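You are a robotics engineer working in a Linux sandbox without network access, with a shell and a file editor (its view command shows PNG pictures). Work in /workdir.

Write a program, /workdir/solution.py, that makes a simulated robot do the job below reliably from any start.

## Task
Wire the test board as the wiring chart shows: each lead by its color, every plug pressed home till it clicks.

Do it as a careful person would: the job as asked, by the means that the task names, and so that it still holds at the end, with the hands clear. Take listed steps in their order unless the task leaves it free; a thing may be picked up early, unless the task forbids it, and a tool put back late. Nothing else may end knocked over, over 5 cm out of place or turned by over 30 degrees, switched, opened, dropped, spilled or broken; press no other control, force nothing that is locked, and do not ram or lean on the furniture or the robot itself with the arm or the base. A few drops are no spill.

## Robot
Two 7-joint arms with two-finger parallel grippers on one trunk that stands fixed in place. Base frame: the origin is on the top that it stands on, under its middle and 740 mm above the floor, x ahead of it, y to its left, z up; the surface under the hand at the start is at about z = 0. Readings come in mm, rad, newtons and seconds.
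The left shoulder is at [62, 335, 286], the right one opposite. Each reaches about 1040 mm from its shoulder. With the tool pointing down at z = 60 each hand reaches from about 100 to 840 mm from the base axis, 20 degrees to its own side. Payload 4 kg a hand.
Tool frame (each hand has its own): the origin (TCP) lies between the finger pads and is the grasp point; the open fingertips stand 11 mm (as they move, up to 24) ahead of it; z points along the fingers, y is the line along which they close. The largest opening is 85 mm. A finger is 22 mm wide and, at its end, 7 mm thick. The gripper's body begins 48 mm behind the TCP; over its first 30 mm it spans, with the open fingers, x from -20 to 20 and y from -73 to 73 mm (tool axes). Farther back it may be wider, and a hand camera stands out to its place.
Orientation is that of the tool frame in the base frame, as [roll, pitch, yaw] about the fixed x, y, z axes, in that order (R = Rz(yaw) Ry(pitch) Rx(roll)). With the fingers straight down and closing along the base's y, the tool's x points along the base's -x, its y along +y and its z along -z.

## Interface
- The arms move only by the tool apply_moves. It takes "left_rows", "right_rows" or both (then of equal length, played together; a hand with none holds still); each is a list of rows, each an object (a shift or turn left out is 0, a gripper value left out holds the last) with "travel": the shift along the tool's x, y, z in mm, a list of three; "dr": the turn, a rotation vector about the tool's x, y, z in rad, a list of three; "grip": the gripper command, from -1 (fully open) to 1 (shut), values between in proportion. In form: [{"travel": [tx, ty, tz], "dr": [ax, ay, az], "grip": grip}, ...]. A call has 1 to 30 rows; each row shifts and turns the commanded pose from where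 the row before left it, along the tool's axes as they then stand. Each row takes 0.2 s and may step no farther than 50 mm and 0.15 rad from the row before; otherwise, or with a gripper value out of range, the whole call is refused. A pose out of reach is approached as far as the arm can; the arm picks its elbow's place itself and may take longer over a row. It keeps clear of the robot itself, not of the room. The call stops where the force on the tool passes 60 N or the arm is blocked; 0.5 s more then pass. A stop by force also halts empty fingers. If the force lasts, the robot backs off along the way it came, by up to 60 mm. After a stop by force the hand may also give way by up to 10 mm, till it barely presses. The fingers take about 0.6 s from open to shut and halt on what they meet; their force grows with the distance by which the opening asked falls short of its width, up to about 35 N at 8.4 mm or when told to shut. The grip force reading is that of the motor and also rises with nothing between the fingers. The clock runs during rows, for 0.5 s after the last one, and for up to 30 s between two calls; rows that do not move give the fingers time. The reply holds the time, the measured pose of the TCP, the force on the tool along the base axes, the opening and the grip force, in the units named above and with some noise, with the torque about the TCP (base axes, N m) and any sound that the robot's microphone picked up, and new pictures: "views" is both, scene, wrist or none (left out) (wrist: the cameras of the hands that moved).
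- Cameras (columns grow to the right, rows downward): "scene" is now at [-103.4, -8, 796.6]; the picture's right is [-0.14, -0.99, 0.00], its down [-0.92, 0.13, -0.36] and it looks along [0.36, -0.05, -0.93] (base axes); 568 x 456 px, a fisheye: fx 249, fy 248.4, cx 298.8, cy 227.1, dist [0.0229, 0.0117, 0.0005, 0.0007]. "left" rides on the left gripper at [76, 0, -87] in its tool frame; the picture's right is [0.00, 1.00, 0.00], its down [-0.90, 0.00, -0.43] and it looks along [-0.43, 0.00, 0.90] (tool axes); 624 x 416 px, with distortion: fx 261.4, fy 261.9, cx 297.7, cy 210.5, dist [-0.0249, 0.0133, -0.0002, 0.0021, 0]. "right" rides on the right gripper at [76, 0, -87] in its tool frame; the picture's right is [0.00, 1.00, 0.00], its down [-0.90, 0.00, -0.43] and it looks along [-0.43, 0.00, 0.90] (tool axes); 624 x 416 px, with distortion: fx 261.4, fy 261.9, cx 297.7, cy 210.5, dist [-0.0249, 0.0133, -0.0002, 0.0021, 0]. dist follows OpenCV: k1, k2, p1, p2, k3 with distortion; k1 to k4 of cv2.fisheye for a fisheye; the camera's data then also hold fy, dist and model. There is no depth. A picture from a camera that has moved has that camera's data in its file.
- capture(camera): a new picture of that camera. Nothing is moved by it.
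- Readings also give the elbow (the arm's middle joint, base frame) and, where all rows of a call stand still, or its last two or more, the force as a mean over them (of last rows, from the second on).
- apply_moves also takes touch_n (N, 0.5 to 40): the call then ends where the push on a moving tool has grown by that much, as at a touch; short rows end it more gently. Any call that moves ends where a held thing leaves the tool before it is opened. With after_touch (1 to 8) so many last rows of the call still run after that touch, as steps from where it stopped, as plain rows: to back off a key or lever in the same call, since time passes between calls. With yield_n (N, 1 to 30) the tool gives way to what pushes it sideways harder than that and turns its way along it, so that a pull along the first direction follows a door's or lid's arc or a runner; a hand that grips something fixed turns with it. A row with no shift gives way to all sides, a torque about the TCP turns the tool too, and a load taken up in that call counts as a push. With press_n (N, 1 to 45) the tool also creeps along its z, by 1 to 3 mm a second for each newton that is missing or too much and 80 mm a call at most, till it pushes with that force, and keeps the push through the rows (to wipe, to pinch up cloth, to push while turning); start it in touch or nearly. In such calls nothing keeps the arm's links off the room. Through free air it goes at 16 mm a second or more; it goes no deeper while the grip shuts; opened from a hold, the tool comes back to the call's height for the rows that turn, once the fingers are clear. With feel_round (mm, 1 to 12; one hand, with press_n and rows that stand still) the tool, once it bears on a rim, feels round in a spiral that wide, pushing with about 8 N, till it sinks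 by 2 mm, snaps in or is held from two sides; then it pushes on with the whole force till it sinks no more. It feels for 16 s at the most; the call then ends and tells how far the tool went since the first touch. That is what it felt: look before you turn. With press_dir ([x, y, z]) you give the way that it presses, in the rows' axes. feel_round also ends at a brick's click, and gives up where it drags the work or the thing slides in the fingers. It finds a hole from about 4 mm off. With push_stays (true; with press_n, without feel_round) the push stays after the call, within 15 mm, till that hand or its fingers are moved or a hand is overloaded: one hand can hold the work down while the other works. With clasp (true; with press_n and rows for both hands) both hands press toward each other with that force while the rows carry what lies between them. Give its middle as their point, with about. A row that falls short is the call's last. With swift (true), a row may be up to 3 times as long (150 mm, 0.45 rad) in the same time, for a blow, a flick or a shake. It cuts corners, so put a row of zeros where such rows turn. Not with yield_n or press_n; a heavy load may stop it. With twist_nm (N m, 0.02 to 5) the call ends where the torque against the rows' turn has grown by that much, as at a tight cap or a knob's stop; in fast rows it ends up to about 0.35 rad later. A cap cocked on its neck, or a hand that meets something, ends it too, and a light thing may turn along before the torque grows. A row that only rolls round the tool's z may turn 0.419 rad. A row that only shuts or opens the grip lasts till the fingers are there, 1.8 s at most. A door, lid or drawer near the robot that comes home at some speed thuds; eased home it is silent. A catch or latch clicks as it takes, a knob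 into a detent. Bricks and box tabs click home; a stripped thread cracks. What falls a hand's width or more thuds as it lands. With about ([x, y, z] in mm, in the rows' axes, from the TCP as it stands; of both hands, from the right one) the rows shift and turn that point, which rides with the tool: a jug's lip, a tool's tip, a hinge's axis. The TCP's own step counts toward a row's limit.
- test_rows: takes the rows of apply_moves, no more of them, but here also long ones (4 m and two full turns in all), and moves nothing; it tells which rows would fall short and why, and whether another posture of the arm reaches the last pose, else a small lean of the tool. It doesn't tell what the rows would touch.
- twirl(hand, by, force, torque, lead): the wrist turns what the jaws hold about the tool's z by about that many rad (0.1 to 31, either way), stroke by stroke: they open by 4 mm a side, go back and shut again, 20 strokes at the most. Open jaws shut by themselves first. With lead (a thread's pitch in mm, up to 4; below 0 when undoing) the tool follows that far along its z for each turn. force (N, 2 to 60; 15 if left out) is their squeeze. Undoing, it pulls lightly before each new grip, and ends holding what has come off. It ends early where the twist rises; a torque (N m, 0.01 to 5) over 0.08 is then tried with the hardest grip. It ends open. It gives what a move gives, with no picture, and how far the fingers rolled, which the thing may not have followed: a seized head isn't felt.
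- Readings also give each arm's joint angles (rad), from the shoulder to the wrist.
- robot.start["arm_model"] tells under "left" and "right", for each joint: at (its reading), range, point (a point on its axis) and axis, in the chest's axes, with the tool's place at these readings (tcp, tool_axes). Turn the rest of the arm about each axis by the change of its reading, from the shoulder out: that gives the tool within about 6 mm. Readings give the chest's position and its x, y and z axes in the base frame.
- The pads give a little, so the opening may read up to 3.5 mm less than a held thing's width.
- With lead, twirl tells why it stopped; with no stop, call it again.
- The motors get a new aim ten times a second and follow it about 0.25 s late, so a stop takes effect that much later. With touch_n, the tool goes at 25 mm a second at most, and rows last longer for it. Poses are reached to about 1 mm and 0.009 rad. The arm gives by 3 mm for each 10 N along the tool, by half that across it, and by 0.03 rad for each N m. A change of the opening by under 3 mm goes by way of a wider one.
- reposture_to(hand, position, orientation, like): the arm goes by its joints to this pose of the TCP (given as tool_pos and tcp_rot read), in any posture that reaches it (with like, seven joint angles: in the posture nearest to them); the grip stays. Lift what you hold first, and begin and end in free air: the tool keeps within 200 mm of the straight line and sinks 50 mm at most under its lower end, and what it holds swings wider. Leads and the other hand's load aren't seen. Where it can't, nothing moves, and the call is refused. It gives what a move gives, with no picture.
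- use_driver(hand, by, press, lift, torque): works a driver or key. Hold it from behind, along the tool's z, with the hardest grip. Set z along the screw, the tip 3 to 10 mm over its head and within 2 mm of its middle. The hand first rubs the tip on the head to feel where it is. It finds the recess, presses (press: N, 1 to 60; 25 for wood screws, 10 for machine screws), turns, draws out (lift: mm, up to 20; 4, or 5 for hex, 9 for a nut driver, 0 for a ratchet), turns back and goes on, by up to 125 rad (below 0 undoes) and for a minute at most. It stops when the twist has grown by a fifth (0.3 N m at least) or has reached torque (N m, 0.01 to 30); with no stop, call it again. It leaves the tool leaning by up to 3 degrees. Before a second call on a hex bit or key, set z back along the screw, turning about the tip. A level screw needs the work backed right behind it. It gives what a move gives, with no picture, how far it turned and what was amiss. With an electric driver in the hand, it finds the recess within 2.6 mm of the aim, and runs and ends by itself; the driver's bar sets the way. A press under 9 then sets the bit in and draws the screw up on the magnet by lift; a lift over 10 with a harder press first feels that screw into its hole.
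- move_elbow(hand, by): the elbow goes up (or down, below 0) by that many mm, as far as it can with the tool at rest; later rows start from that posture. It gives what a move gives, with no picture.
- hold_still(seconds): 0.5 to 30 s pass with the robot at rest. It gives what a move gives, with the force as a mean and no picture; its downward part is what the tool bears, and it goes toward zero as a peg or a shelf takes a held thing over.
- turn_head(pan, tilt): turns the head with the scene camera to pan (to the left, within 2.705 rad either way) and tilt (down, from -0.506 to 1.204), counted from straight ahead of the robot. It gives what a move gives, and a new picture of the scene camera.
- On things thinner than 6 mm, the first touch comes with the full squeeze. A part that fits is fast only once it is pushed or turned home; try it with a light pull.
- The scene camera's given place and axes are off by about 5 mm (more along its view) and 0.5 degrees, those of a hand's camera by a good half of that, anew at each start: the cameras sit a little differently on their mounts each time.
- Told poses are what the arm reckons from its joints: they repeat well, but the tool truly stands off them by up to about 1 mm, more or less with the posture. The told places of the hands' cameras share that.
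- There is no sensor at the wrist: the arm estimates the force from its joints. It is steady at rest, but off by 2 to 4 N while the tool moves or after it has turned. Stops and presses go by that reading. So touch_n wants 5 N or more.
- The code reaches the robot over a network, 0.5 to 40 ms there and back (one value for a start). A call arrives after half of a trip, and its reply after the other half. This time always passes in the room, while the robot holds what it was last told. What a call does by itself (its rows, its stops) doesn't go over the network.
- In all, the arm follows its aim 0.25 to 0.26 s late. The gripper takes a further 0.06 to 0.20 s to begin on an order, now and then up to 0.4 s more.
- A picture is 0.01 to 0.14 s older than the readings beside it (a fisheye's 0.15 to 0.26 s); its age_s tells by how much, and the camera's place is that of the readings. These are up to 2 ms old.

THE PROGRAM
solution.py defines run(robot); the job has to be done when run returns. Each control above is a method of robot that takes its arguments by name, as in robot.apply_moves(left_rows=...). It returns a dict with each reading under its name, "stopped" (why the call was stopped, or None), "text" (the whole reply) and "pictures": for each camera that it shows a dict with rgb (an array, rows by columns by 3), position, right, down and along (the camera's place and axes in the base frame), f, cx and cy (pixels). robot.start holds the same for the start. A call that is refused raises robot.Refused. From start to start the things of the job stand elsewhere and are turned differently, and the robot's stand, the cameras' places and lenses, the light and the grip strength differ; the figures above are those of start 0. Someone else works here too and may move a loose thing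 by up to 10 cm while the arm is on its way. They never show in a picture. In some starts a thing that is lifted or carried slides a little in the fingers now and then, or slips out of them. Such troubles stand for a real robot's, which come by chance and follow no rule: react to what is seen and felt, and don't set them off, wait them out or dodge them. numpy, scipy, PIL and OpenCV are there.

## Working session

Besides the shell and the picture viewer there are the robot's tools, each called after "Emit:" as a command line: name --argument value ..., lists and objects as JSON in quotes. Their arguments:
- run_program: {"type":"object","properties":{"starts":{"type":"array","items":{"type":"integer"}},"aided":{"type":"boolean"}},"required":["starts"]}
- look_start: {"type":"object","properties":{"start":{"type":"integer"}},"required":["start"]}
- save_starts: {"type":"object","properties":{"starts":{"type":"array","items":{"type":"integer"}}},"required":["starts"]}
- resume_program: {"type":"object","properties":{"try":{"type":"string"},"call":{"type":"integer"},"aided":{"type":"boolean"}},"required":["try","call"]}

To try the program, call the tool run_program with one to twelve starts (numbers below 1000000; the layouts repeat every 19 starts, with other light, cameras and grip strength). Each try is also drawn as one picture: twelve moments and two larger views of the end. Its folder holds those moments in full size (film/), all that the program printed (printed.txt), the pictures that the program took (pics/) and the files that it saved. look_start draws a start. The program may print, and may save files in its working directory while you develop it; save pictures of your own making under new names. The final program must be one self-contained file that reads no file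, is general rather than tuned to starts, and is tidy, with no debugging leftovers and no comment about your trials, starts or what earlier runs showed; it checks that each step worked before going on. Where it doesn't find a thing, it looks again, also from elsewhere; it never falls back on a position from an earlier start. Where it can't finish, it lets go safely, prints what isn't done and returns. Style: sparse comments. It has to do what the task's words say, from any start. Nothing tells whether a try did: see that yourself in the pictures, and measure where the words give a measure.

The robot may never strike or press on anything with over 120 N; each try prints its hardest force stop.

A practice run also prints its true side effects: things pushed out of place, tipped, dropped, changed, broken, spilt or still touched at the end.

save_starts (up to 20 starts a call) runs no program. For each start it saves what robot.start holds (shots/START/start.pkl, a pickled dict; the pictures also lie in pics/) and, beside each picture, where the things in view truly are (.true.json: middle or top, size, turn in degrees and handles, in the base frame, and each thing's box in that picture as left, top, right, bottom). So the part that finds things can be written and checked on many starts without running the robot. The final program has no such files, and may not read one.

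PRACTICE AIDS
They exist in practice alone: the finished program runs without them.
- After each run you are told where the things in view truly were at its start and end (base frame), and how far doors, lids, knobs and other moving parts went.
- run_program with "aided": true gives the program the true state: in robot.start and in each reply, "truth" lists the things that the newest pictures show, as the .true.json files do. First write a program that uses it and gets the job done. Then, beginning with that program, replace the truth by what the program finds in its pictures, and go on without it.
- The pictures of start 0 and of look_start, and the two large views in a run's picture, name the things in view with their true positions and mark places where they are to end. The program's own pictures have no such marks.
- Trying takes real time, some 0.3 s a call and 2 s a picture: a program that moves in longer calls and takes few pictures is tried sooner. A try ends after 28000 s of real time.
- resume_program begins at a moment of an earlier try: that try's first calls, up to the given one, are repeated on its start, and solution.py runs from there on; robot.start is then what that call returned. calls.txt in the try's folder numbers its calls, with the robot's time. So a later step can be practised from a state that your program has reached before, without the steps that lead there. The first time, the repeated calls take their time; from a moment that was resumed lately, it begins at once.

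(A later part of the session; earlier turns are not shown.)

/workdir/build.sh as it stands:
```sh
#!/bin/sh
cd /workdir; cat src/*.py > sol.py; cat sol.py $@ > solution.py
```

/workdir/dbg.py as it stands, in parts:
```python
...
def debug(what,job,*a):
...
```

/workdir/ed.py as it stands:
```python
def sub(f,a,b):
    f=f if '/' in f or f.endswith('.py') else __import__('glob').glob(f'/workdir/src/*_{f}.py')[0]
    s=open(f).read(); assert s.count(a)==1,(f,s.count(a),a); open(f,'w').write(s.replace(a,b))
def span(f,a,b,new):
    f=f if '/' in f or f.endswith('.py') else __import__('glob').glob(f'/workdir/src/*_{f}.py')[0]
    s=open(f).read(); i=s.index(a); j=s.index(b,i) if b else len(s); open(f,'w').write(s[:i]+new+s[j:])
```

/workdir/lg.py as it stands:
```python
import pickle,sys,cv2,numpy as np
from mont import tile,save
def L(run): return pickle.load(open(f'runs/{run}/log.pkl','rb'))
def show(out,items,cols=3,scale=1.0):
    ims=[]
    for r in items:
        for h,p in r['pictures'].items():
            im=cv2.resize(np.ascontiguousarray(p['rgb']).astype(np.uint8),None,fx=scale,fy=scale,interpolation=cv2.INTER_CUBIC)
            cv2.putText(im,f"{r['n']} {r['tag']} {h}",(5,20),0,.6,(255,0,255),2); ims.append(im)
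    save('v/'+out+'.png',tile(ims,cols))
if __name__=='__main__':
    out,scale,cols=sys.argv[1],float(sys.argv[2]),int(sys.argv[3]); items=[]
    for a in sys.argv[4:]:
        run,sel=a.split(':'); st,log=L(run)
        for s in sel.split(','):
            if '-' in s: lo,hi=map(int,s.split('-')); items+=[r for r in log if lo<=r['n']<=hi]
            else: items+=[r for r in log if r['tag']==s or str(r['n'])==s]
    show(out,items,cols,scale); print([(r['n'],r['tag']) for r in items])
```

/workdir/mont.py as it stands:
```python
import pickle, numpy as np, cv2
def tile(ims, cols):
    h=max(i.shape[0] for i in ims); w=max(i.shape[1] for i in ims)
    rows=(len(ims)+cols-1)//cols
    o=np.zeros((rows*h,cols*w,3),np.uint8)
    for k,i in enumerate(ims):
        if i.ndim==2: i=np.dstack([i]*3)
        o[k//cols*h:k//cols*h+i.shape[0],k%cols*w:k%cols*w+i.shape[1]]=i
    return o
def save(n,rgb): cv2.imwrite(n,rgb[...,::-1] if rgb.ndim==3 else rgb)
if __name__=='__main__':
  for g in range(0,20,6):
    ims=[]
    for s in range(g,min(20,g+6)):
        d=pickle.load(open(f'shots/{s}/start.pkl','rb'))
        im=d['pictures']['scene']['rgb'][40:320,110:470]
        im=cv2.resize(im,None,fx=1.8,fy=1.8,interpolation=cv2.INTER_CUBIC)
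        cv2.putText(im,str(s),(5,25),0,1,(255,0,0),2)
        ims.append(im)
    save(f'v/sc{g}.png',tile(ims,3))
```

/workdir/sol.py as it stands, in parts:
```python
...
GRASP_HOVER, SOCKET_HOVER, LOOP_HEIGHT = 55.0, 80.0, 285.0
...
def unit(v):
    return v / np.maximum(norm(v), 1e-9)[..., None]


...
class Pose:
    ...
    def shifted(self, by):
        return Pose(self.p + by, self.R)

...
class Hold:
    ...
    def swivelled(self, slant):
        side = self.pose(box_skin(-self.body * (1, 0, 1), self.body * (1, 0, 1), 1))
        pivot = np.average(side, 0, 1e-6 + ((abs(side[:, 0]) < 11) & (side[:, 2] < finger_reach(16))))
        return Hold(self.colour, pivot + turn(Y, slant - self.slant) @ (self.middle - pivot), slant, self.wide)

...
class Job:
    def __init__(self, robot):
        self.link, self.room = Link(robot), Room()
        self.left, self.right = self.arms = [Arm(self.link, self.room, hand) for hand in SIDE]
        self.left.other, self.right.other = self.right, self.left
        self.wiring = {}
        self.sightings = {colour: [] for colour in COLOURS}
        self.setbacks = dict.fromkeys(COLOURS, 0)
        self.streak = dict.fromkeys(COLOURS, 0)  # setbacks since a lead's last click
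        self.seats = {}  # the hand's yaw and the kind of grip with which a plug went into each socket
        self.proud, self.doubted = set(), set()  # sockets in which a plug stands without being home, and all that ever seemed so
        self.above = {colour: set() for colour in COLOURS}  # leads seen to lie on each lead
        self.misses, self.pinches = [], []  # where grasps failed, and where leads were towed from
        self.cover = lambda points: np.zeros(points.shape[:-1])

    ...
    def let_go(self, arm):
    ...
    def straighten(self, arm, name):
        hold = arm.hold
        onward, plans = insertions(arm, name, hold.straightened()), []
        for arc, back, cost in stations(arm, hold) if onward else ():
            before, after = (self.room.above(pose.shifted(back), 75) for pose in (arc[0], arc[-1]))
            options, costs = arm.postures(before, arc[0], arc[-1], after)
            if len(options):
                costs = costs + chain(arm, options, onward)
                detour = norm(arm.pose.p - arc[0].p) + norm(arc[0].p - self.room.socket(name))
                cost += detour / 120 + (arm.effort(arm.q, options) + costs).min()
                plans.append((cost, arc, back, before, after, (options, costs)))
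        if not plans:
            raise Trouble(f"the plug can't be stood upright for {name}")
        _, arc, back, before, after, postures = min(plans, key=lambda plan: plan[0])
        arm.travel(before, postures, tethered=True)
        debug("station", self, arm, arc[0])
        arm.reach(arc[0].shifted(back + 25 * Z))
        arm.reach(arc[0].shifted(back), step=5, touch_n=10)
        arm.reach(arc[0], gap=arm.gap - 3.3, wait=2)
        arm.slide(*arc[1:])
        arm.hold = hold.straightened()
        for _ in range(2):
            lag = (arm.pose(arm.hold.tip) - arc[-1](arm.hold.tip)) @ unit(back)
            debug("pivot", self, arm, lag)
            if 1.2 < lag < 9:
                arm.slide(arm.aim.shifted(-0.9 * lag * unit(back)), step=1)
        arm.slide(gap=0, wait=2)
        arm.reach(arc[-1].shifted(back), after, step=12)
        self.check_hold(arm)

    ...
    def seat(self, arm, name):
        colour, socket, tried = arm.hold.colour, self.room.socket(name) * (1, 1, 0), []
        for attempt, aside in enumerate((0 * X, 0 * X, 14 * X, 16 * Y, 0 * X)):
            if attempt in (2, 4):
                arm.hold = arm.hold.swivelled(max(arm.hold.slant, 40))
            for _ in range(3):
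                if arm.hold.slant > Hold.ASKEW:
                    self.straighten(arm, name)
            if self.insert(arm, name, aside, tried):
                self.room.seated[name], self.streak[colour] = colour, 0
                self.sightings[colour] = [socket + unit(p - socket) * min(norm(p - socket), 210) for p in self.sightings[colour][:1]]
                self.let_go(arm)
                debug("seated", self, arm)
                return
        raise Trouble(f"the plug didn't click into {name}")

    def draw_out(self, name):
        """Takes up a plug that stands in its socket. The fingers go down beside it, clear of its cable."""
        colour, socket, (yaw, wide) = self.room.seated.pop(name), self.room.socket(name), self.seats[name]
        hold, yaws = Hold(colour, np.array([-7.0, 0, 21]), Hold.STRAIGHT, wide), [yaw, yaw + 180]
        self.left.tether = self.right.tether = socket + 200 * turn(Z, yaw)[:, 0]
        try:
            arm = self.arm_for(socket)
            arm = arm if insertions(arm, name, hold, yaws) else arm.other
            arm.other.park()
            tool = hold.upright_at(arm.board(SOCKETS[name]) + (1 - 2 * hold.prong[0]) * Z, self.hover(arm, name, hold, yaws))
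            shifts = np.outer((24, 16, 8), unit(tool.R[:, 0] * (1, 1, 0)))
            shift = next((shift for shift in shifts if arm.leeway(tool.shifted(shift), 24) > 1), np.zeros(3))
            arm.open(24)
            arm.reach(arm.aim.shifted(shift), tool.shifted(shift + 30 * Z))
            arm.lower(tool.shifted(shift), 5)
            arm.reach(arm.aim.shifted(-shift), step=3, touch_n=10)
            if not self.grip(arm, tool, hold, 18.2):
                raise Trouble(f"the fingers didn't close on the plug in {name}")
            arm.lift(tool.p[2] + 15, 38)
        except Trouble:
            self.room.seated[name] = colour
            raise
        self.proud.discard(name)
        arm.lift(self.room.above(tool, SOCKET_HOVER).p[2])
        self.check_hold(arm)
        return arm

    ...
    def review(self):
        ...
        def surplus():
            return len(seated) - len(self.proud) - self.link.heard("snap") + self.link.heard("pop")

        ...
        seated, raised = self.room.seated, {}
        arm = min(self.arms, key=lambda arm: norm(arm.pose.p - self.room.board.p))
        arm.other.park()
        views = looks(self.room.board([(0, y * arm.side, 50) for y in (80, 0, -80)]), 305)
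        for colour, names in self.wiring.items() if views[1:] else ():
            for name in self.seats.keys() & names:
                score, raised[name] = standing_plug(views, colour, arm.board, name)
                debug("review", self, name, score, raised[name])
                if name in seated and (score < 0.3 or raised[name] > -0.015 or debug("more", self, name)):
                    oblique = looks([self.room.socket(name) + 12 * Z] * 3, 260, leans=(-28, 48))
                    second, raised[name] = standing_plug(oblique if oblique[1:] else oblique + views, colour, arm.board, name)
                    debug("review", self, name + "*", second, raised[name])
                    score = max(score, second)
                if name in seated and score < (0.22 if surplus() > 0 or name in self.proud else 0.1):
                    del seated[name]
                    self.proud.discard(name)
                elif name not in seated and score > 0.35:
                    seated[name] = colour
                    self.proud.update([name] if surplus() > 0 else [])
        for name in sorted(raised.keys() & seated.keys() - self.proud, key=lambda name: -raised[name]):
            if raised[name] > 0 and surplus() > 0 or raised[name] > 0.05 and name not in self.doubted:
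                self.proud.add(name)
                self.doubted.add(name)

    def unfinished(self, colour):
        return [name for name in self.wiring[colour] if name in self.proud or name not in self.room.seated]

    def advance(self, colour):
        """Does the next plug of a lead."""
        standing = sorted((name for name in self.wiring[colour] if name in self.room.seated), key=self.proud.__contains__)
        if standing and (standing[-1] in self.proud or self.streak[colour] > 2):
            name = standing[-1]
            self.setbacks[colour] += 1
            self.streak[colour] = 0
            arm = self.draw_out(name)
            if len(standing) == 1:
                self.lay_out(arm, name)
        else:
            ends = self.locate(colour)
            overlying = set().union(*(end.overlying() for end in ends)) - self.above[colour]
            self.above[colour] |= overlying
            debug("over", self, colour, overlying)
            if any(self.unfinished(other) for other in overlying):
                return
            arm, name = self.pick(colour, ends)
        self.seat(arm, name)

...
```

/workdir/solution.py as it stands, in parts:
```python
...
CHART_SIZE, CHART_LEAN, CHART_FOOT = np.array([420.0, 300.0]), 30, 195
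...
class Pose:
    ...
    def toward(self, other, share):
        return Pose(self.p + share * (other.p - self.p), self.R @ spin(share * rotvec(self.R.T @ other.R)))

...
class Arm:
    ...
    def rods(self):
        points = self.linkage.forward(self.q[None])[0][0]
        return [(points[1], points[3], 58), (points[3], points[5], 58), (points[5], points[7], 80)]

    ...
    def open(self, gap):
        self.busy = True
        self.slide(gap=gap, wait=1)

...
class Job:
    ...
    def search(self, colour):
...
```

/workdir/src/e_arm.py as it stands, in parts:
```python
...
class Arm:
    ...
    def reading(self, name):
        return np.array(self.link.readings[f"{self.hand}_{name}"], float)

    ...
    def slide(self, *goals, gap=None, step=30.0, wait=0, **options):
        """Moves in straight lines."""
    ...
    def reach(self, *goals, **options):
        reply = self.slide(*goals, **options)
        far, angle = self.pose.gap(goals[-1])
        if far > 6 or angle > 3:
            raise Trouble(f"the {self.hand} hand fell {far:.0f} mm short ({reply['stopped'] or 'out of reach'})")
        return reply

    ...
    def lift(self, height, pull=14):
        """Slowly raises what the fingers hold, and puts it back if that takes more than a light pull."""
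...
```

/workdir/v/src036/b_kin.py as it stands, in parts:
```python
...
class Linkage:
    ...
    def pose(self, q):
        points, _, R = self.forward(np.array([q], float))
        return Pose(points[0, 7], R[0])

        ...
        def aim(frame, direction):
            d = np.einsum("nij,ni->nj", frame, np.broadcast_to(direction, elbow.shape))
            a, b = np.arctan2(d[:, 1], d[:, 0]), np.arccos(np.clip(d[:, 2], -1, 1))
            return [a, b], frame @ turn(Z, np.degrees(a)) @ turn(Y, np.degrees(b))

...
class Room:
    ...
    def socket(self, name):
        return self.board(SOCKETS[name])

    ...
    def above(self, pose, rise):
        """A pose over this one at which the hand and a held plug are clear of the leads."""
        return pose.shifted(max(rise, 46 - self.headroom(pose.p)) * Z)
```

```bash
cd /workdir && cp -r src v/src045 && python3 - <<'E'
from ed import sub
sub('job','''        arm.slide(*arc[1:])
''','''        give = np.clip(0.45 * (arm.reading("grip_force") - 8), 0, 5)  # the arm gives way before the plug turns in the fingers
        gives = np.linspace(give + 0.15 * max(hold.slant - 50, 0), give, len(arc))
        arm.slide(*(pose.shifted(-by * unit(back)) for pose, by in zip(arc, gives)))
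''')
sub('job','''        colour, socket, tried = arm.hold.colour, self.room.socket(name) * (1, 1, 0), []''',
'''        taken, colour, socket, tried = arm.hold, arm.hold.colour, self.room.socket(name) * (1, 1, 0), []''')
sub('job','arm.hold = arm.hold.swivelled(max(arm.hold.slant, 40))','arm.hold = taken.swivelled(max(taken.slant, arm.hold.slant, 40))')
sub('job','''    def draw_out(self, name):
        """Takes up a plug that stands''','''    def grip_standing(self, name):
        """Grips a plug that stands''')
sub('job','''            arm.lift(tool.p[2] + 15, 38)
        except Trouble:
            self.room.seated[name] = colour
            raise
        self.proud.discard(name)
        arm.lift(self.room.above(tool, SOCKET_HOVER).p[2])
''','''        finally:
            self.room.seated[name] = colour
        return arm

    def press_again(self, name):
        self.high[name] = False
        arm = self.grip_standing(name)
        arm.slide(wait=8, yield_n=3, press_n=20, press_dir=(-Z @ arm.aim.R).tolist())
        self.let_go(arm)

    def draw_out(self, name):
        arm = self.grip_standing(name)
        start = arm.aim
        arm.lift(start.p[2] + 15, 38)
        del self.room.seated[name]
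        self.proud.discard(name)
        arm.lift(self.room.above(start, SOCKET_HOVER).p[2])
''')
sub('job',''' or debug("more", self, name))''',')')
sub('job','''            if raised[name] > 0 and surplus() > 0 or raised[name] > 0.05 and name not in self.doubted:
                self.proud.add(name)
                self.doubted.add(name)
''','''            if raised[name] > 0 and surplus() > 0:
                self.proud.add(name)
            elif raised[name] > 0.03:
                self.high.setdefault(name, True)
''')
sub('job','''        self.proud, self.doubted = set(), set()  # sockets in which a plug stands without being home, and all that ever seemed so
''','''        self.proud = set()  # sockets in which a plug stands that has come unlatched
        self.high = {}  # sockets whose plug only looks raised: true until it has been pressed again
''')
sub('job','if name in self.proud or name not in self.room.seated]','if name in self.proud or self.high.get(name) or name not in self.room.seated]')
sub('job','''        if standing and (standing[-1] in self.proud''','''        for name in standing:
            if self.high.get(name):
                return self.press_again(name)
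        if standing and (standing[-1] in self.proud''')
E
grep -B1 'review.*\*' runs/045_start420/printed.txt | grep -A1 'PORT 3 \|RIGHT MOTOR ' | cut -c1-60 | grep -v '^--'; cat probe_head.py; grep -n 'seated' src/b_kin.py
```

```text
[1210 #617] review PORT 3 0.80 0.075
[1222 #624] review PORT 3* 0.82 -0.140
[1704 #866] review PORT 3 0.77 0.044
[1716 #872] review PORT 3* 0.92 -0.255
[2012 #1013] review PORT 3 0.58 -0.083
[2025 #1020] review PORT 3* 0.89 -0.211
[2025 #1020] review RIGHT MOTOR 0.89 -0.202
[2033 #1026] review RIGHT MOTOR* 0.96 -0.337
[2318 #1161] review PORT 3 0.59 0.013
[2326 #1167] review PORT 3* 0.72 -0.209
[2326 #1167] review RIGHT MOTOR 0.55 -0.161
[2334 #1173] review RIGHT MOTOR* 0.66 -0.447
[2858 #1430] review PORT 3 0.63 0.044
[2866 #1436] review PORT 3* 0.66 -0.044
[2866 #1436] review RIGHT MOTOR 0.82 0.021
[2874 #1442] review RIGHT MOTOR* 0.79 0.076
[3214 #1616] review PORT 3 0.66 0.054
[3222 #1622] review PORT 3* 0.73 -0.033
[3222 #1622] review RIGHT MOTOR 0.83 -0.128
[3231 #1628] review RIGHT MOTOR* 0.79 -0.197
[3392 #1702] review PORT 3 0.81 -0.012
[3401 #1708] review PORT 3* 0.70 -0.012
[3583 #1787] review PORT 3 0.76 -0.030
[3593 #1793] review PORT 3* 0.78 -0.067
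[3834 #1903] review PORT 3 0.67 0.161
[3842 #1909] review PORT 3* 0.54 0.043
[3970 #1978] review PORT 3 0.67 0.167
[3978 #1984] review PORT 3* 0.56 0.029
[4156 #2069] review PORT 3 0.71 -0.007
[4164 #2075] review PORT 3* 0.56 0.075
[4283 #2146] review PORT 3 0.72 -0.047
[4291 #2152] review PORT 3* 0.80 -0.250
[4464 #2232] review RIGHT MOTOR 0.87 -0.005
[4479 #2240] review RIGHT MOTOR* 0.88 -0.124
[4607 #2304] review RIGHT MOTOR 0.87 -0.006
[4628 #2311] review RIGHT MOTOR* 0.89 -0.130
[4998 #2478] review PORT 3 0.78 -0.004
[5007 #2484] review PORT 3* 0.80 -0.135

np.set_printoptions(precision=1,suppress=True,linewidth=200)
class P:
    slide=Arm.slide; pose=Arm.pose; gap=Arm.gap; reading=Arm.reading; command=Arm.command
    def __init__(s,robot):
        s.link=Link(robot); s.hold=None; s.robot=robot
        s.hand=min(SIDE,key=lambda h:robot.start[h+'_tool_pos'][2]); s.aim=s.pose
    def plug(s):
        c=s.robot.capture(camera=s.hand)
        t=min([t for t in c['truth'] if t['name'].endswith('plug')],key=lambda t:norm(s.pose.p-t['centre']))
        return np.array(t['centre']),t['tilt']
    def say(s,tag,r=None): print(tag,s.pose.p,s.reading('wrist_force'),r and r.get('heard'),*s.plug())
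    def steps(s,forces):
        for f in forces:
            r=s.slide(wait=4,press_n=f,press_dir=(-Z@s.aim.R).tolist()); s.say(f' {f}N',r)
            if r.get('heard'): return True
    def up(s,by=22):
        s.slide(s.aim.shifted(by*Z),step=8,wait=1); s.aim=s.pose
138:        self.seated = {}
172:        for name in self.seated:
182:        for name in self.seated:
```

```bash
cd /workdir && cat > resume.py <<'E'
import sys,pickle,base64,re,zlib,os
from lg import L
run,n,code=sys.argv[1],int(sys.argv[2]),sys.argv[3]
st,log=L(run); e=[r for r in log if 'cal' in r][0]
seats={}; wide=True
for l in open(f'runs/{run}/printed.txt'):
    m=re.search(r'#(\d+)\]',l)
    if m and int(m[1])>n: break
    if 'held gap' in l: wide=float(l.split('held gap')[1].split()[0])>15.1
    if ' light ' in l: yaw=float(l.split()[-1])
    if 'SEATED' in l: seats[l.split("'")[1]]=(yaw,wide)
S=dict(st=st,cal=e['cal'],chart=e['chart'],tall=e['tall'],low=e['low'],seats=seats,seated=[x for x in log if x['n']<=n and 'seated' in x][-1]['seated'],hold=[x for x in log if x['n']<=n and 'hold' in x][-1]['hold'])
open('v/tail.py','w').write(f'''
import base64,zlib
S=pickle.loads(zlib.decompress(base64.b64decode({base64.b64encode(zlib.compress(pickle.dumps(S)))!r})))
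def _run(robot):
    class Rb: start=S['st']
    job=Job(Rb); room=job.room; job.link.robot=robot; job.link.readings.update(robot.start); cal=S['cal']
    for a in job.arms: a.board=Pose(*cal[a.hand][:2]); a.mount=cal[a.hand][2]; a.aim=a.pose; a.rest=a.rods()
    room.board=job.left.board.toward(job.right.board,.5); room.chart=Pose(*S['chart']); room.wall=room.chart.p[0]+CHART_FOOT; room.tall,room.low=S['tall'],S['low']
    job.wiring=dict(red=('BATTERY','POWER'),yellow=('LEFT MOTOR','PORT 2'),green=('RIGHT MOTOR','PORT 3'),blue=('INTAKE MOTOR','PORT 5'),white=('BUMP SWITCH','PORT 8'))
    room.seated=S['seated']; job.seats=S['seats']; arm=min(job.arms,key=lambda a:a.pose.p[2])
    {code}
    debug('end',job)
''')
os.system('./build.sh dbg.py v/tail.py')
E
python3 resume.py 045_start419 204 "arm.hold=Hold(*S['hold']); arm.tether=room.socket('POWER'); job.seat(arm,'BATTERY')" && python3 -c "import solution" && ls -la solution.py; tail -22 runs/044_start311/printed.txt | cut -c1-100 | grep -v '^---'
```

```text
-rw-r--r-- 1 agent agent 2458303 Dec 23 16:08 solution.py
[1166 #603]  held gap 14.1 [-10.9   0.   24.9] 5.0 tilt 3 true [-12.2   0.6  28. ] 1 -90.0
[1176 #606]  held gap 14.1 [-12.1   0.   24.9] 7.5 tilt 3 true [-12.6   0.4  27.7] 1 91.0
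[1178 #608]  held gap 14.1 [-12.9   0.   24.9] 7.5 tilt 0 true [-12.6  -0.3  27.5] 1 91.0
[1182 #610] light 12.3 True 90
[1183 #611]   push [-0.3  0.1 12.5] [-0.4 -0.2  0.8] None  the force on the tool changed
[1186 #612]   push [-0.6  0.7 -0.2] [-0.5  1.1  2. ] snap  it sank and bears again, or i
[1191 #615]   push [-0.7  0.9 -0.4] [-2.3 -3.4 18.5] None 
[1200 #621] SEATED ('PORT 3', 'green')
[1211 #628] review POWER 0.74 1.5
[1211 #628] review BATTERY 0.92 -0.4
[1211 #628] review LEFT MOTOR 0.76 0.5
[1211 #628] review PORT 2 0.69 7.6
[1211 #628] review PORT 3 0.86 0.7
[1211 #628] review RIGHT MOTOR 0.90 0.0
[1211 #628] review PORT 5 0.81 -0.5
[1211 #628] review INTAKE MOTOR 0.76 -0.4
[1211 #628] review PORT 8 0.83 -1.5
[1211 #628] review BUMP SWITCH 0.70 -1.0
All leads are wired as the chart shows.
[1230 #634] END 10 cpu 87 ['snap', 'snap', 'snap', 'snap', 'snap', 'snap', 'snap', 'snap', 'snap', '
[10, set(), 10, 0, 0]
```

Emit:
resume_program --try "045_start419" --call 204 --aided true

```text
start 419: the program ran to its end; ended at 491 s after 41 calls; force stops 0; side effects: wire red lead b is still touched; picture: runs/046_start419/film.png
truly, at the start (base frame, mm): red lead middle [469.0, -347.0, 3.0]; red plug middle [357.0, -324.0, 7.0], turned -91.0 degrees; red plug middle [357.0, -366.0, 7.0], turned -91.0 degrees; yellow lead middle [281.0, 112.0, 36.0]; yellow plug middle [189.0, 182.0, 7.0], turned -116.0 degrees; yellow plug middle [205.0, 154.0, 7.0], turned -121.0 degrees; green lead middle [303.0, -240.0, 3.0]; green plug middle [192.0, -217.0, 7.0], turned -60.0 degrees; green plug middle [213.0, -253.0, 7.0], turned -60.0 degrees; blue lead middle [280.0, 256.0, 3.0]; blue plug middle [198.0, 337.0, 7.0], turned -124.0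 degrees; blue plug middle [175.0, 302.0, 7.0], turned -124.0 degrees; white lead middle [479.0, -429.0, 3.0]; white plug middle [364.0, -424.0, 7.0], turned -82.0 degrees; white plug middle [370.0, -466.0, 7.0], turned -82.0 degrees; wiring chart middle [608.0, -5.0, 133.0], turned -94.0 degrees
truly, at the end (base frame, mm): red lead middle [409.0, -147.0, 111.0]; red plug middle [324.0, -84.0, 54.0], turned -150.0 degrees; red plug middle [438.0, -105.0, 157.0], turned -91.0 degrees; yellow lead middle [281.0, 112.0, 36.0]; yellow plug middle [189.0, 182.0, 7.0], turned -116.0 degrees; yellow plug middle [205.0, 154.0, 7.0], turned -121.0 degrees; green lead middle [303.0, -240.0, 3.0]; green plug middle [192.0, -217.0, 7.0], turned -60.0 degrees; green plug middle [213.0, -253.0, 7.0], turned -60.0 degrees; blue lead middle [280.0, 256.0, 3.0]; blue plug middle [198.0, 337.0, 7.0], turned -124.0 degrees; blue plug middle [175.0, 302.0, 7.0], turned -124.0 degrees; white lead middle [479.0, -431.0, 3.0]; white plug middle [364.0, -424.0, 7.0], turned -82.0 degrees; white plug middle [370.0, -466.0, 7.0], turned -82.0 degrees; wiring chart middle [608.0, -5.0, 133.0], turned -94.0 degrees
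------------------------------------------------------------------------------------------------------------------------------------------------------------------------------------------------------------------------------------------------------------------------------------------------------------------------------------------------------------------------------------------------------------------------------------------------------------------------------------------------------------------------------------------------------------------------------------------------------------------------------------------------------------------------------------------------------------------------------------------------------------------------------------------------------------------------------------------------------------------------------------------------------------------------------------------------------------------------------------------------------------------------------------------------------------------------------------------------------------------------------------------------------------------------------------------------------------------------------------------------------------------------------------------------------------------------------------------------------------------------------------------------------------------------------------------------------------------------------------------------------------------------------------------------------------------------------------------------------------------------------------------------------------------------------------------------------------------------------------------------------------------------------------------------------------------------------------------------------------------------------------------------------------------------------------------------------------------------------------------------------------------------------------------------------------------------------------------------------------------------------------------------------------------------------------------------------------------------------------------------------------------------------------------------------------------------------------------------------------------------------------------------------------------------------------------------------------------------------------------------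------------------------------------------------------------------------------------------------
[]
```

```bash
cd /workdir && ls runs | tail -3 && grep -v '^---' runs/046_start419/printed.txt | cut -c1-200
```

```text
045_start421
045_start91
046_start419
[426 #2]  station [ 78.  -63.6  64.7] -90 w0.1
    [-0.2 -0.9 -0.5] 19.3 lag -0.6    [-0.2 -0.9 -0.5] 19.3 lag -0.6[437 #9]  held gap 14.1 [-3.3  0.  21.5] -2.5 tilt 23 true [-2.7 -0.5 22.3] 93 87.0
[442 #12]  held gap 14.1 [-3.3  0.  21.5] -7.5 tilt 5 true [-2.2  0.1 21.6] 71 -90.0
[444 #14]  held gap 14.1 [-3.3  0.  21.5] 0.0 tilt 7 true [-2.5 -0.1 21.7] 76 -91.0
[445 #15] light 17 False -90
[447 #16]   push [0.4 0.4 0.3] [-0.1 -2.6  1. ] None  the force on the tool changed
[450 #17]   push [ 1.2 -0.8  0.1] [-2.6 -4.4 17.2] None 
[451 #18]   push [ 1.5 -1.1  0.1] [-1.9 -4.1 16.7] None 
[455 #20]  held gap 14.1 [-2.9  0.  21.5] 0.0 tilt 0 true [-3.  0. 22.] 68 -91.0
[459 #22]  held gap 14.1 [-2.1  0.  21.5] -5.0 tilt 5 true [-3.2 -0.2 22.1] 68 -150.0
[461 #24]  held gap 14.1 [-1.3  0.  20. ] -7.5 tilt 3 true [-2.7  0.3 22.2] 73 -150.0
[462 #25] light 17 False -150
[464 #26]   push [0.2 0.4 0.9] [-0.1  0.4  1.3] None  the force on the tool changed
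[466 #27]   push [1.7 0.5 0.5] [-5.  -3.5 16.7] None 
[468 #28]   push [2.3 0.4 0.5] [-5.2 -3.5 17.9] None 
[472 #30]  held gap 14.1 [-1.3  0.  20. ] -7.5 tilt 0 true [-2.7 -0.6 21.8] 76 -149.0
[476 #32]  station [ 78.  -63.6  64.7] -90 w0.1
    [ -1.8 -11.1  -6.3] 14.8 lag 7.1    [ -3.3 -19.9   0.8] 17.0 lag 4.5[491 #41]  held gap 14.1 [-10.5   0.   18.5] 52.5 tilt 78 true [-8.9 -0.  17. ] 75 -91.0
Traceback (most recent call last):
  File "solution.py", line 2038, in run
    try: _run(robot)
         ~~~~^^^^^^^
  File "solution.py", line 2052, in _run
    arm.hold=Hold(*S['hold']); arm.tether=room.socket('POWER'); job.seat(arm,'BATTERY')
                                                                ~~~~~~~~^^^^^^^^^^^^^^^
  File "solution.py", line 1800, in seat
    self.straighten(arm, name)
    ~~~~~~~~~~~~~~~^^^^^^^^^^^
  File "solution.py", line 1713, in straighten
    raise Trouble(f"the plug can't be stood upright for {name}")
<run_path>.Trouble: the plug can't be stood upright for BATTERY
[]
```

```bash
cd /workdir && python3 resume.py 045_start419 204 "arm.hold=hold=Hold(*S['hold']); arm.tether=room.socket('POWER')
    arc,back,_=min(stations(arm,hold),key=lambda s:norm(arm.board.local(s[0][0].p)-(78,-63.6,64.7)))
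    def say(tag):
        arm.look(); t=_truth(job,'red',arm.pose.p); lean=np.degrees(np.arctan2(arm.pose.R[2,0],-arm.pose.R[2,2])); c=arm.board.local(t['centre']); a=np.radians(t['tilt'])
        print(tag,'F',arm.reading('wrist_force'),'g',arm.reading('grip_force'),'lag',arm.pose.p-arm.aim.p,'lean %.0f tilt %d'%(lean,t['tilt']),'mid',arm.pose.local(t['centre']),'tip',c+21*np.array([0,np.sin(a),-np.cos(a)]))
    arm.travel(room.above(arc[0].shifted(back),75),tethered=True); arm.reach(arc[0].shifted(back+25*Z)); arm.reach(arc[0].shifted(back),step=5,touch_n=10); say('back')
    arm.reach(arc[0],gap=arm.gap-3.3,wait=2); say('at')
    for b in (2,4,6,8): arm.slide(arc[0].shifted(-b*unit(back))); say(b)
    for k in range(4):
        for s in (0.5,1): arm.slide(arc[k].toward(arc[k+1],s).shifted(-6*unit(back))); say(k+s)
    return"
```

```text
(no output)
```

Emit:
resume_program --try "045_start419" --call 204 --aided true

```text
start 419: the program ran to its end; ended at 450 s after 31 calls; force stops 0; side effects: wire red lead b is still touched; picture: runs/047_start419/film.png
truly, at the start (base frame, mm): red lead middle [469.0, -347.0, 3.0]; red plug middle [357.0, -324.0, 7.0], turned -91.0 degrees; red plug middle [357.0, -366.0, 7.0], turned -91.0 degrees; yellow lead middle [281.0, 112.0, 36.0]; yellow plug middle [189.0, 182.0, 7.0], turned -116.0 degrees; yellow plug middle [205.0, 154.0, 7.0], turned -121.0 degrees; green lead middle [303.0, -240.0, 3.0]; green plug middle [192.0, -217.0, 7.0], turned -60.0 degrees; green plug middle [213.0, -253.0, 7.0], turned -60.0 degrees; blue lead middle [280.0, 256.0, 3.0]; blue plug middle [198.0, 337.0, 7.0], turned -124.0 degrees; blue plug middle [175.0, 302.0, 7.0], turned -124.0 degrees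; white lead middle [479.0, -429.0, 3.0]; white plug middle [364.0, -424.0, 7.0], turned -82.0 degrees; white plug middle [370.0, -466.0, 7.0], turned -82.0 degrees; wiring chart middle [608.0, -5.0, 133.0], turned -94.0 degrees
truly, at the end (base frame, mm): red lead middle [374.0, -155.0, 54.0]; red plug middle [324.0, -84.0, 54.0], turned -150.0 degrees; red plug middle [438.0, -96.0, 44.0], turned -92.0 degrees; yellow lead middle [281.0, 112.0, 36.0]; yellow plug middle [189.0, 182.0, 7.0], turned -116.0 degrees; yellow plug middle [205.0, 154.0, 7.0], turned -121.0 degrees; green lead middle [303.0, -240.0, 3.0]; green plug middle [192.0, -217.0, 7.0], turned -60.0 degrees; green plug middle [213.0, -253.0, 7.0], turned -60.0 degrees; blue lead middle [280.0, 256.0, 3.0]; blue plug middle [198.0, 337.0, 7.0], turned -124.0 degrees; blue plug middle [175.0, 302.0, 7.0], turned -124.0 degrees; white lead middle [479.0, -431.0, 3.0]; white plug middle [364.0, -424.0, 7.0], turned -82.0 degrees; white plug middle [370.0, -466.0, 7.0], turned -82.0 degrees; wiring chart middle [608.0, -5.0, 133.0], turned -94.0 degrees
---------------------------------------------------------------------------------------------------------------------------------------------------------------------------------------------------------------------------------------------------------------------------------------------------------------------------------------------------------------------------------------------------------------------------------------------------------------------------------------------------------------------------------------------------------------------------------------------------------------------------------------------------------------------------------------------------------------------------------------------------------------------------------------------------------------------------------------------------------------------------------------------------------------------------------------------------------------------------------------------------------------------------------------------------------------------------------------------------------------------------------------------------------------------------------------------------------------------------------------------------------------------------------------------------------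---------------------------------------------------------------------------------------------------------------------------------------------------------------------------------------------------------------------------------------------------------------------------------------------------------------------------------------------------------------------------------------------------------------------------------------------------------------------------------------------------------------------------------------------------------------------------------------------------------------------------------------------------------------------------------------------------------------------------------------------------------------------------------------------------------------------------------------------------------------------------------------------------------------------------------------------------------------------------------------------------------------------------------------------------------------------------------------------------------------------------------------------------------------------------------------------------------------------------------------------------------------------------------------
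[]
```

```bash
cd /workdir; grep -v '^---' runs/047_start419/printed.txt | cut -c1-200
```

```text
back F [-1.7  0.2  0.6] g 41.0 lag [-0.1 -0.2 -0.3] lean -24 tilt 50 mid [-1.9  0.  23.3] tip [ 77.9 -65.8  30.4]
at F [-1.8  0.   0.9] g 14.2 lag [ 0.1 -0.4  0.1] lean -24 tilt 50 mid [-1.5 -0.2 23.6] tip [ 77.9 -58.8  30.4]
2 F [-1.1 -0.8  0.8] g 14.2 lag [-0.  -0.3 -0. ] lean -24 tilt 50 mid [-1.7 -0.1 23.5] tip [ 77.8 -56.8  30.4]
4 F [-0.5 -3.   1.1] g 14.3 lag [-0.  -0.7 -0.3] lean -24 tilt 50 mid [-1.4 -0.1 23.1] tip [ 77.8 -54.8  30.4]
6 F [-1. -5.  2.] g 14.0 lag [ 0.1 -2.5 -0.3] lean -24 tilt 50 mid [-1.5 -0.2 23.2] tip [ 77.8 -54.8  30.4]
8 F [-1.1 -7.6  2.2] g 14.7 lag [ 0.1 -4.2 -0.3] lean -25 tilt 49 mid [-1.7 -0.1 23.3] tip [ 77.8 -55.1  30.1]
0.5 F [-1.  -8.8 -1.3] g 13.8 lag [ 0.3 -4.8 -2.2] lean -25 tilt 49 mid [-1.8 -0.3 22.5] tip [ 77.8 -55.1  31.1]
1 F [ -1.  -10.4  -2.2] g 13.9 lag [ 0.  -7.  -2.7] lean -25 tilt 49 mid [-1.8 -0.1 23.3] tip [ 77.8 -55.1  32.1]
1.5 F [ -1.8 -10.2  -1.7] g 13.7 lag [-0.3 -8.1 -3.2] lean -17 tilt 54 mid [-2.1  0.2 23.4] tip [ 77.8 -54.9  32.6]
2 F [  0.4 -10.6  -4.5] g 18.2 lag [-0.6 -8.8 -3.4] lean -9 tilt 59 mid [-3.1  0.6 23.1] tip [ 77.8 -54.9  34.1]
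2.5 F [ -2.1 -12.2  -4.8] g 18.5 lag [ -0.5 -10.5  -4.2] lean -1 tilt 67 mid [-2.9  0.5 23.7] tip [ 77.9 -54.6  34.7]
3 F [ -3.1 -15.4  -4.1] g 18.5 lag [ -0.4 -10.9  -3.7] lean 7 tilt 71 mid [-3.1  0.3 23.1] tip [ 77.9 -54.1  37.1]
3.5 F [ -2.  -15.1  -2.8] g 18.6 lag [-0.1 -9.5 -2.1] lean 15 tilt 71 mid [-5.5  0.1 23.6] tip [ 77.9 -54.1  37.1]
4 F [ -2.3 -13.   -3.1] g 18.6 lag [-0.3 -8.9 -1.6] lean 24 tilt 71 mid [-7.   0.3 23.2] tip [ 77.9 -54.1  37.1]
[]
```

```bash
cd /workdir && python3 resume.py 045_start419 204 "arm.hold=hold=Hold(*S['hold']); arm.tether=room.socket('POWER')
    arc,back,_=min(stations(arm,hold),key=lambda s:norm(arm.board.local(s[0][0].p)-(78,-63.6,64.7)))
    def say(tag):
        arm.look(); t=_truth(job,'red',arm.pose.p); lean=np.degrees(np.arctan2(arm.pose.R[2,0],-arm.pose.R[2,2])); c=arm.board.local(t['centre']); a=np.radians(t['tilt'])
        print(tag,'F',arm.reading('wrist_force'),'g',arm.reading('grip_force'),arm.gap,'lag',arm.pose.p-arm.aim.p,'lean %.0f tilt %d'%(lean,t['tilt']),'mid',arm.pose.local(t['centre']),'tip',c+21*np.array([0,np.sin(a),-np.cos(a)]))
    arm.travel(room.above(arc[0].shifted(back),75),tethered=True); arm.reach(arc[0].shifted(back+25*Z)); arm.reach(arc[0].shifted(back),step=5,touch_n=10); say('back')
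    print(arm.reach(arc[0],gap=arm.gap-1.8,wait=2)['text'][:300]); say('at')
    for b in (3,): arm.slide(arc[0].shifted(-b*unit(back))); say(b)
    for k in range(4):
        for s in (1,): arm.slide(arc[k].toward(arc[k+1],s).shifted(-(2.4-.6*k)*unit(back))); say(k+s)
    return"
```

```text
(no output)
```

Emit:
resume_program --try "045_start419" --call 204 --aided true

```text
start 419: the program ran to its end; ended at 439 s after 17 calls; force stops 0; side effects: wire red lead b is still touched; picture: runs/048_start419/film.png
truly, at the start (base frame, mm): red lead middle [469.0, -347.0, 3.0]; red plug middle [357.0, -324.0, 7.0], turned -91.0 degrees; red plug middle [357.0, -366.0, 7.0], turned -91.0 degrees; yellow lead middle [281.0, 112.0, 36.0]; yellow plug middle [189.0, 182.0, 7.0], turned -116.0 degrees; yellow plug middle [205.0, 154.0, 7.0], turned -121.0 degrees; green lead middle [303.0, -240.0, 3.0]; green plug middle [192.0, -217.0, 7.0], turned -60.0 degrees; green plug middle [213.0, -253.0, 7.0], turned -60.0 degrees; blue lead middle [280.0, 256.0, 3.0]; blue plug middle [198.0, 337.0, 7.0], turned -124.0 degrees; blue plug middle [175.0, 302.0, 7.0], turned -124.0 degrees; white lead middle [479.0, -429.0, 3.0]; white plug middle [364.0, -424.0, 7.0], turned -82.0 degrees; white plug middle [370.0, -466.0, 7.0], turned -82.0 degrees; wiring chart middle [608.0, -5.0, 133.0], turned -94.0 degrees
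truly, at the end (base frame, mm): red lead middle [374.0, -156.0, 54.0]; red plug middle [324.0, -84.0, 54.0], turned -150.0 degrees; red plug middle [438.0, -97.0, 47.0], turned -90.0 degrees; yellow lead middle [281.0, 112.0, 36.0]; yellow plug middle [189.0, 182.0, 7.0], turned -116.0 degrees; yellow plug middle [205.0, 154.0, 7.0], turned -121.0 degrees; green lead middle [303.0, -240.0, 3.0]; green plug middle [192.0, -217.0, 7.0], turned -60.0 degrees; green plug middle [213.0, -253.0, 7.0], turned -60.0 degrees; blue lead middle [280.0, 256.0, 3.0]; blue plug middle [198.0, 337.0, 7.0], turned -124.0 degrees; blue plug middle [175.0, 302.0, 7.0], turned -124.0 degrees; white lead middle [479.0, -431.0, 3.0]; white plug middle [364.0, -424.0, 7.0], turned -82.0 degrees; white plug middle [370.0, -466.0, 7.0], turned -82.0 degrees; wiring chart middle [608.0, -5.0, 133.0], turned -94.0 degrees
----------------------------------------------------------------------------------------------------------------------------------------------------------------------------------------------------------------------------------------------------------------------------------------------------------------------------------------------------------------------------------------------------------------------------------------------------------------------------------------------------------------------------------------------------------------------------------------------------------------------------------------------------------------------------------------------------------------------------------------------------------------------------------------------------------------------------------------------------------------------------------------------------------------------------------------------------------------------------------------------------------------------------------------------------------------------------------------------------------------------------------------------------------------------------------------------------------------------------------------------------------------------------------------------------------------------------------------------------------------------------------------------------------------------------------------------------------------------------------------------------------------------------------------------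--------------------------------------------------------------------------------------------------------------------------------------------------------------------------------------------------------------------------------------------------------------------------------------------------------------------------------------------------------------------------------------------------------------------------------------------------------------------------------------------------------------------------------------------------------------------------------------------------------------------------------------------------------------------------------------------------------------------------------------------------------------------------------------------------------------------------------------------------------------------------------------------------------------------------------------------------------------------------------------------------------------------------------------------------
[]
```

```bash
cd /workdir; grep -v '^---' runs/048_start419/printed.txt | cut -c1-200
```

```text
back F [-2.2  0.   0.8] g 41.0 14.1 lag [ 0.2 -0.6  0.1] lean -24 tilt 52 mid [-1.7 -0.3 22.6] tip [ 77.9 -65.4  32. ]
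clock: 430.3
left_tool_pos: [200.5, 630.5, 320.4]
left_tcp_rot: [-3.138, 0.001, -0.96]
left_wrist_force: [-3.7, -0.7, 1.8]
left_mean force: [-3.45, -0.74, 1.93]
left_moment: [0.25, -0.39, 0.07]
left_finger_gap: 0.0
left_grip_force: 32.6
left_joint angles: [-1.946, 0.127, -0.902, 1.733, 0.101, 1.326,
at F [-2.5 -1.1  1.6] g 7.1 14.1 lag [-0.3 -0.6  0.4] lean -24 tilt 52 mid [-1.6  0.2 22.8] tip [ 77.9 -58.4  32. ]
3 F [-1.5 -0.9  1.5] g 7.1 14.1 lag [-0.5 -0.5  0.4] lean -24 tilt 52 mid [-1.7  0.4 22.9] tip [ 77.8 -55.4  32. ]
1 F [-1.9 -6.3  0.6] g 7.2 14.1 lag [-0.2 -4.1 -1.5] lean -25 tilt 51 mid [-1.7  0.2 22.2] tip [ 77.8 -54.6  34.7]
2 F [-1.8 -4.8 -0.2] g 6.8 14.1 lag [-0.3 -5.4 -1.7] lean -8 tilt 61 mid [-2.6  0.3 22.6] tip [ 77.8 -54.6  36.7]
3 F [-2.1 -6.  -0.9] g 6.9 14.1 lag [-0.5 -4.8 -1.2] lean 8 tilt 69 mid [-4.8  0.3 22.4] tip [ 77.9 -54.3  39.4]
4 F [-3.  -4.5 -0.7] g 6.7 14.1 lag [-0.1 -4.5 -0.8] lean 25 tilt 76 mid [-6.5 -0.  21.1] tip [ 77.9 -54.6  41.8]
[]
```

```bash
cd /workdir && python3 - <<'E'
from ed import sub
sub('job','''        arm.reach(arc[0], gap=arm.gap - 3.3, wait=2)
        give = np.clip(0.45 * (arm.reading("grip_force") - 8), 0, 5)  # the arm gives way before the plug turns in the fingers
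        gives = np.linspace(give + 0.15 * max(hold.slant - 50, 0), give, len(arc))
''','''        arm.reach(arc[0], gap=arm.gap - 80 / np.clip(arm.reading("grip_force"), 24, 44), wait=2)  # loose enough for the plug to turn
        gives = np.linspace(0.25, 0.08, len(arc)) * max(hold.slant - 52, 0)  # the arm gives way more to a plug that lies flatter
''')
E
python3 resume.py 045_start419 204 "arm.hold=Hold(*S['hold']); arm.tether=room.socket('POWER'); job.seat(arm,'BATTERY')"
```

```text
(no output)
```

Emit:
resume_program --try "045_start419" --call 204 --aided true

```text
start 419: the program ran to its end; ended at 486 s after 41 calls; force stops 0; side effects: none; picture: runs/049_start419/film.png
truly, at the start (base frame, mm): red lead middle [469.0, -347.0, 3.0]; red plug middle [357.0, -324.0, 7.0], turned -91.0 degrees; red plug middle [357.0, -366.0, 7.0], turned -91.0 degrees; yellow lead middle [281.0, 112.0, 36.0]; yellow plug middle [189.0, 182.0, 7.0], turned -116.0 degrees; yellow plug middle [205.0, 154.0, 7.0], turned -121.0 degrees; green lead middle [303.0, -240.0, 3.0]; green plug middle [192.0, -217.0, 7.0], turned -60.0 degrees; green plug middle [213.0, -253.0, 7.0], turned -60.0 degrees; blue lead middle [280.0, 256.0, 3.0]; blue plug middle [198.0, 337.0, 7.0], turned -124.0 degrees; blue plug middle [175.0, 302.0, 7.0], turned -124.0 degrees; white lead middle [479.0, -429.0, 3.0]; white plug middle [364.0, -424.0, 7.0], turned -82.0 degrees; white plug middle [370.0, -466.0, 7.0], turned -82.0 degrees; wiring chart middle [608.0, -5.0, 133.0], turned -94.0 degrees
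truly, at the end (base frame, mm): red lead middle [400.0, -118.0, 85.0]; red plug middle [324.0, -84.0, 54.0], turned -150.0 degrees; red plug middle [432.0, -57.0, 57.0], turned -90.0 degrees; yellow lead middle [281.0, 112.0, 36.0]; yellow plug middle [189.0, 182.0, 7.0], turned -116.0 degrees; yellow plug middle [205.0, 154.0, 7.0], turned -121.0 degrees; green lead middle [303.0, -240.0, 3.0]; green plug middle [192.0, -217.0, 7.0], turned -60.0 degrees; green plug middle [213.0, -253.0, 7.0], turned -60.0 degrees; blue lead middle [280.0, 256.0, 3.0]; blue plug middle [198.0, 337.0, 7.0], turned -124.0 degrees; blue plug middle [175.0, 302.0, 7.0], turned -124.0 degrees; white lead middle [479.0, -431.0, 3.0]; white plug middle [364.0, -424.0, 7.0], turned -82.0 degrees; white plug middle [370.0, -466.0, 7.0], turned -82.0 degrees; wiring chart middle [608.0, -5.0, 133.0], turned -94.0 degrees
----------------------------------------------------------------------------------------------------------------------------------------------------------------------------------------------------------------------------------------------------------------------------------------------------------------------------------------------------------------------------------------------------------------------------------------------------------------------------------------------------------------------------------------------------------------------------------------------------------------------------------------------------------------------------------------------------------------------------------------------------------------------------------------------------------------------------------------------------------------------------------------------------------------------------------------------------------------------------------------------------------------------------------------------------------------------------------------------------------------------------------------------------------------------------------------------------------------------------------------------------------------------------------------------------------------------------------------------------------------------------------------------------------------------------------------------------------------------------------------------------------------------------------------------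---------------------------------------------------------------------------------------------------------------------------------------------------------------------------------------------------------------------------------------------------------------------------------------------------------------------------------------------------------------------------------------------------------------------------------------------------------------------------------------------------------------------------------------------------------------------------------------------------------------------------------------------------------------------------------------------------------------------------------------------------------------------------------------------------------------------------------------------------------------------------------------------------------------------------------------------------------------------------------------------------------------------------------
[2, set(), 1, 0, 0]
```

```bash
cd /workdir; grep -v '^---' runs/049_start419/printed.txt | cut -c1-200; python3 resume.py 044_start311 621 "job.link.sounds='snap '*10; job.wire()"
```

```text
[426 #2]  station [ 78.  -63.6  64.7] -90 w0.1
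    [-0.9 -7.8 -3.7] 10.6 lag 5.5    [ -2.5 -12.8  -1.9] 10.6 lag 2.7[440 #11]  held gap 14.1 [-10.5   0.   20. ] 45.0 tilt 70 true [-9.1 -0.  18.8] 68 -90.0
[445 #13]  station [ 78.  -53.5  73.1] -90 w0.0
    [-0.4 -3.  -3.7] 9.8 lag 4.3    [-1.7 -6.9 -1.3] 10.7 lag 1.9[458 #22]  held gap 14.1 [-10.8   0.   16.6] 7.5 tilt 32 true [-8.8  0.1 14.7] 32 -90.0
[463 #25]  held gap 14.1 [-9.6  0.  16.6] 10.0 tilt 3 true [-8.7 -0.6 14.8] 0 -90.0
[465 #27]  held gap 14.1 [-10.    0.   16.6] 10.0 tilt 0 true [-8.7 -0.6 14.2] 3 -90.0
[466 #28] light 17 False -90
[468 #29]   push [1.8 0.4 2.8] [ 0.8  2.4 -1.8] None  the force on the tool changed
[471 #30]   push [ 1.4  0.2 -1.1] [-2.3 -1.1 16.6] snap 
[475 #33]   push [ 1.3  0.2 -1. ] [-2.5 -2.8 19.5] None 
[485 #39] SEATED ('BATTERY', 'red')
[485 #40] END 2 cpu 4 ['snap']
[2, set(), 1, 0, 0]
```

Emit:
resume_program --try "044_start311" --call 621 --aided true

```text
start 311: the program ran to its end; ended at 1304 s after 53 calls; force stops 0; side effects: none; picture: runs/050_start311/film.png
truly, at the start (base frame, mm): red lead middle [268.0, -340.0, 3.0]; red plug middle [167.0, -286.0, 7.0], turned -105.0 degrees; red plug middle [155.0, -327.0, 7.0], turned -107.0 degrees; yellow lead middle [234.0, 198.0, 3.0]; yellow plug middle [142.0, 229.0, 7.0], turned -126.0 degrees; yellow plug middle [117.0, 195.0, 7.0], turned -126.0 degrees; green lead middle [366.0, -311.0, 3.0]; green plug middle [268.0, -248.0, 7.0], turned -114.0 degrees; green plug middle [255.0, -288.0, 7.0], turned -112.0 degrees; blue lead middle [391.0, 325.0, 3.0]; blue plug middle [285.0, 370.0, 7.0], turned -103.0 degrees; blue plug middle [276.0, 329.0, 7.0], turned -103.0 degrees; white lead middle [410.0, -393.0, 3.0]; white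 plug middle [296.0, -411.0, 7.0], turned -70.0 degrees; white plug middle [310.0, -451.0, 7.0], turned -70.0 degrees; wiring chart middle [615.0, -119.0, 133.0], turned -93.0 degrees
truly, at the end (base frame, mm): red lead middle [427.0, -84.0, 70.0]; red plug middle [324.0, -84.0, 54.0], turned -150.0 degrees; red plug middle [432.0, -58.0, 56.0], turned -91.0 degrees; yellow lead middle [373.0, 59.0, 84.0]; yellow plug middle [315.0, 117.0, 56.0], turned -90.0 degrees; yellow plug middle [302.0, 12.0, 58.0], turned 90.0 degrees; green lead middle [289.0, -86.0, 77.0]; green plug middle [302.0, -22.0, 53.0], turned 90.0 degrees; green plug middle [315.0, -183.0, 56.0], turned -90.0 degrees; blue lead middle [440.0, 48.0, 79.0]; blue plug middle [355.0, 40.0, 53.0], turned -90.0 degrees; blue plug middle [420.0, 117.0, 56.0], turned -90.0 degrees; white lead middle [333.0, -126.0, 104.0]; white plug middle [420.0, -170.0, 49.0], turned -90.0 degrees; white plug middle [355.0, -53.0, 53.0], turned 91.0 degrees; green gear middle [240.0, 550.0, 6.0], turned 46.0 degrees
-------------------------------------------------------------------------------------------------------------------------------------------------------------------------------------------------------------------------------------------------------------------------------------------------------------------------------------------------------------------------------------------------------------------------------------------------------------------------------------------------------------------------------------------------------------------------------------------------------------------------------------------------------------------------------------------------------------------------------------------------------------------------------------------------------------------------------------------------------------------------------------------------------------------------------------------------------------------------------------------------------------------------------------------------------------------------------------------------------------------------------------------------------------------------------------------------------------------------------------------------------------------------------------------------------------------------------------------------------------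----------------------------------------------------------------------------------------------------------------------------------------------------------------------------------------------------------------------------------------------------------------------------------------------------------------------------------------------------------------------------------------------------------------------------------------------------------------------------------------------------------------------------------------------------------------------------------------------------------------------------------------------------------------------------------------------------------------------------------------------------------------------------------------------------------------------------------------------------------------------------------------------------------------------------------------------------------------------------------------------------------------------------------------------------------------------------------------------------------------------------------------------------------------------------------------------------------------
[10, set(), 10, 0, 0]
```

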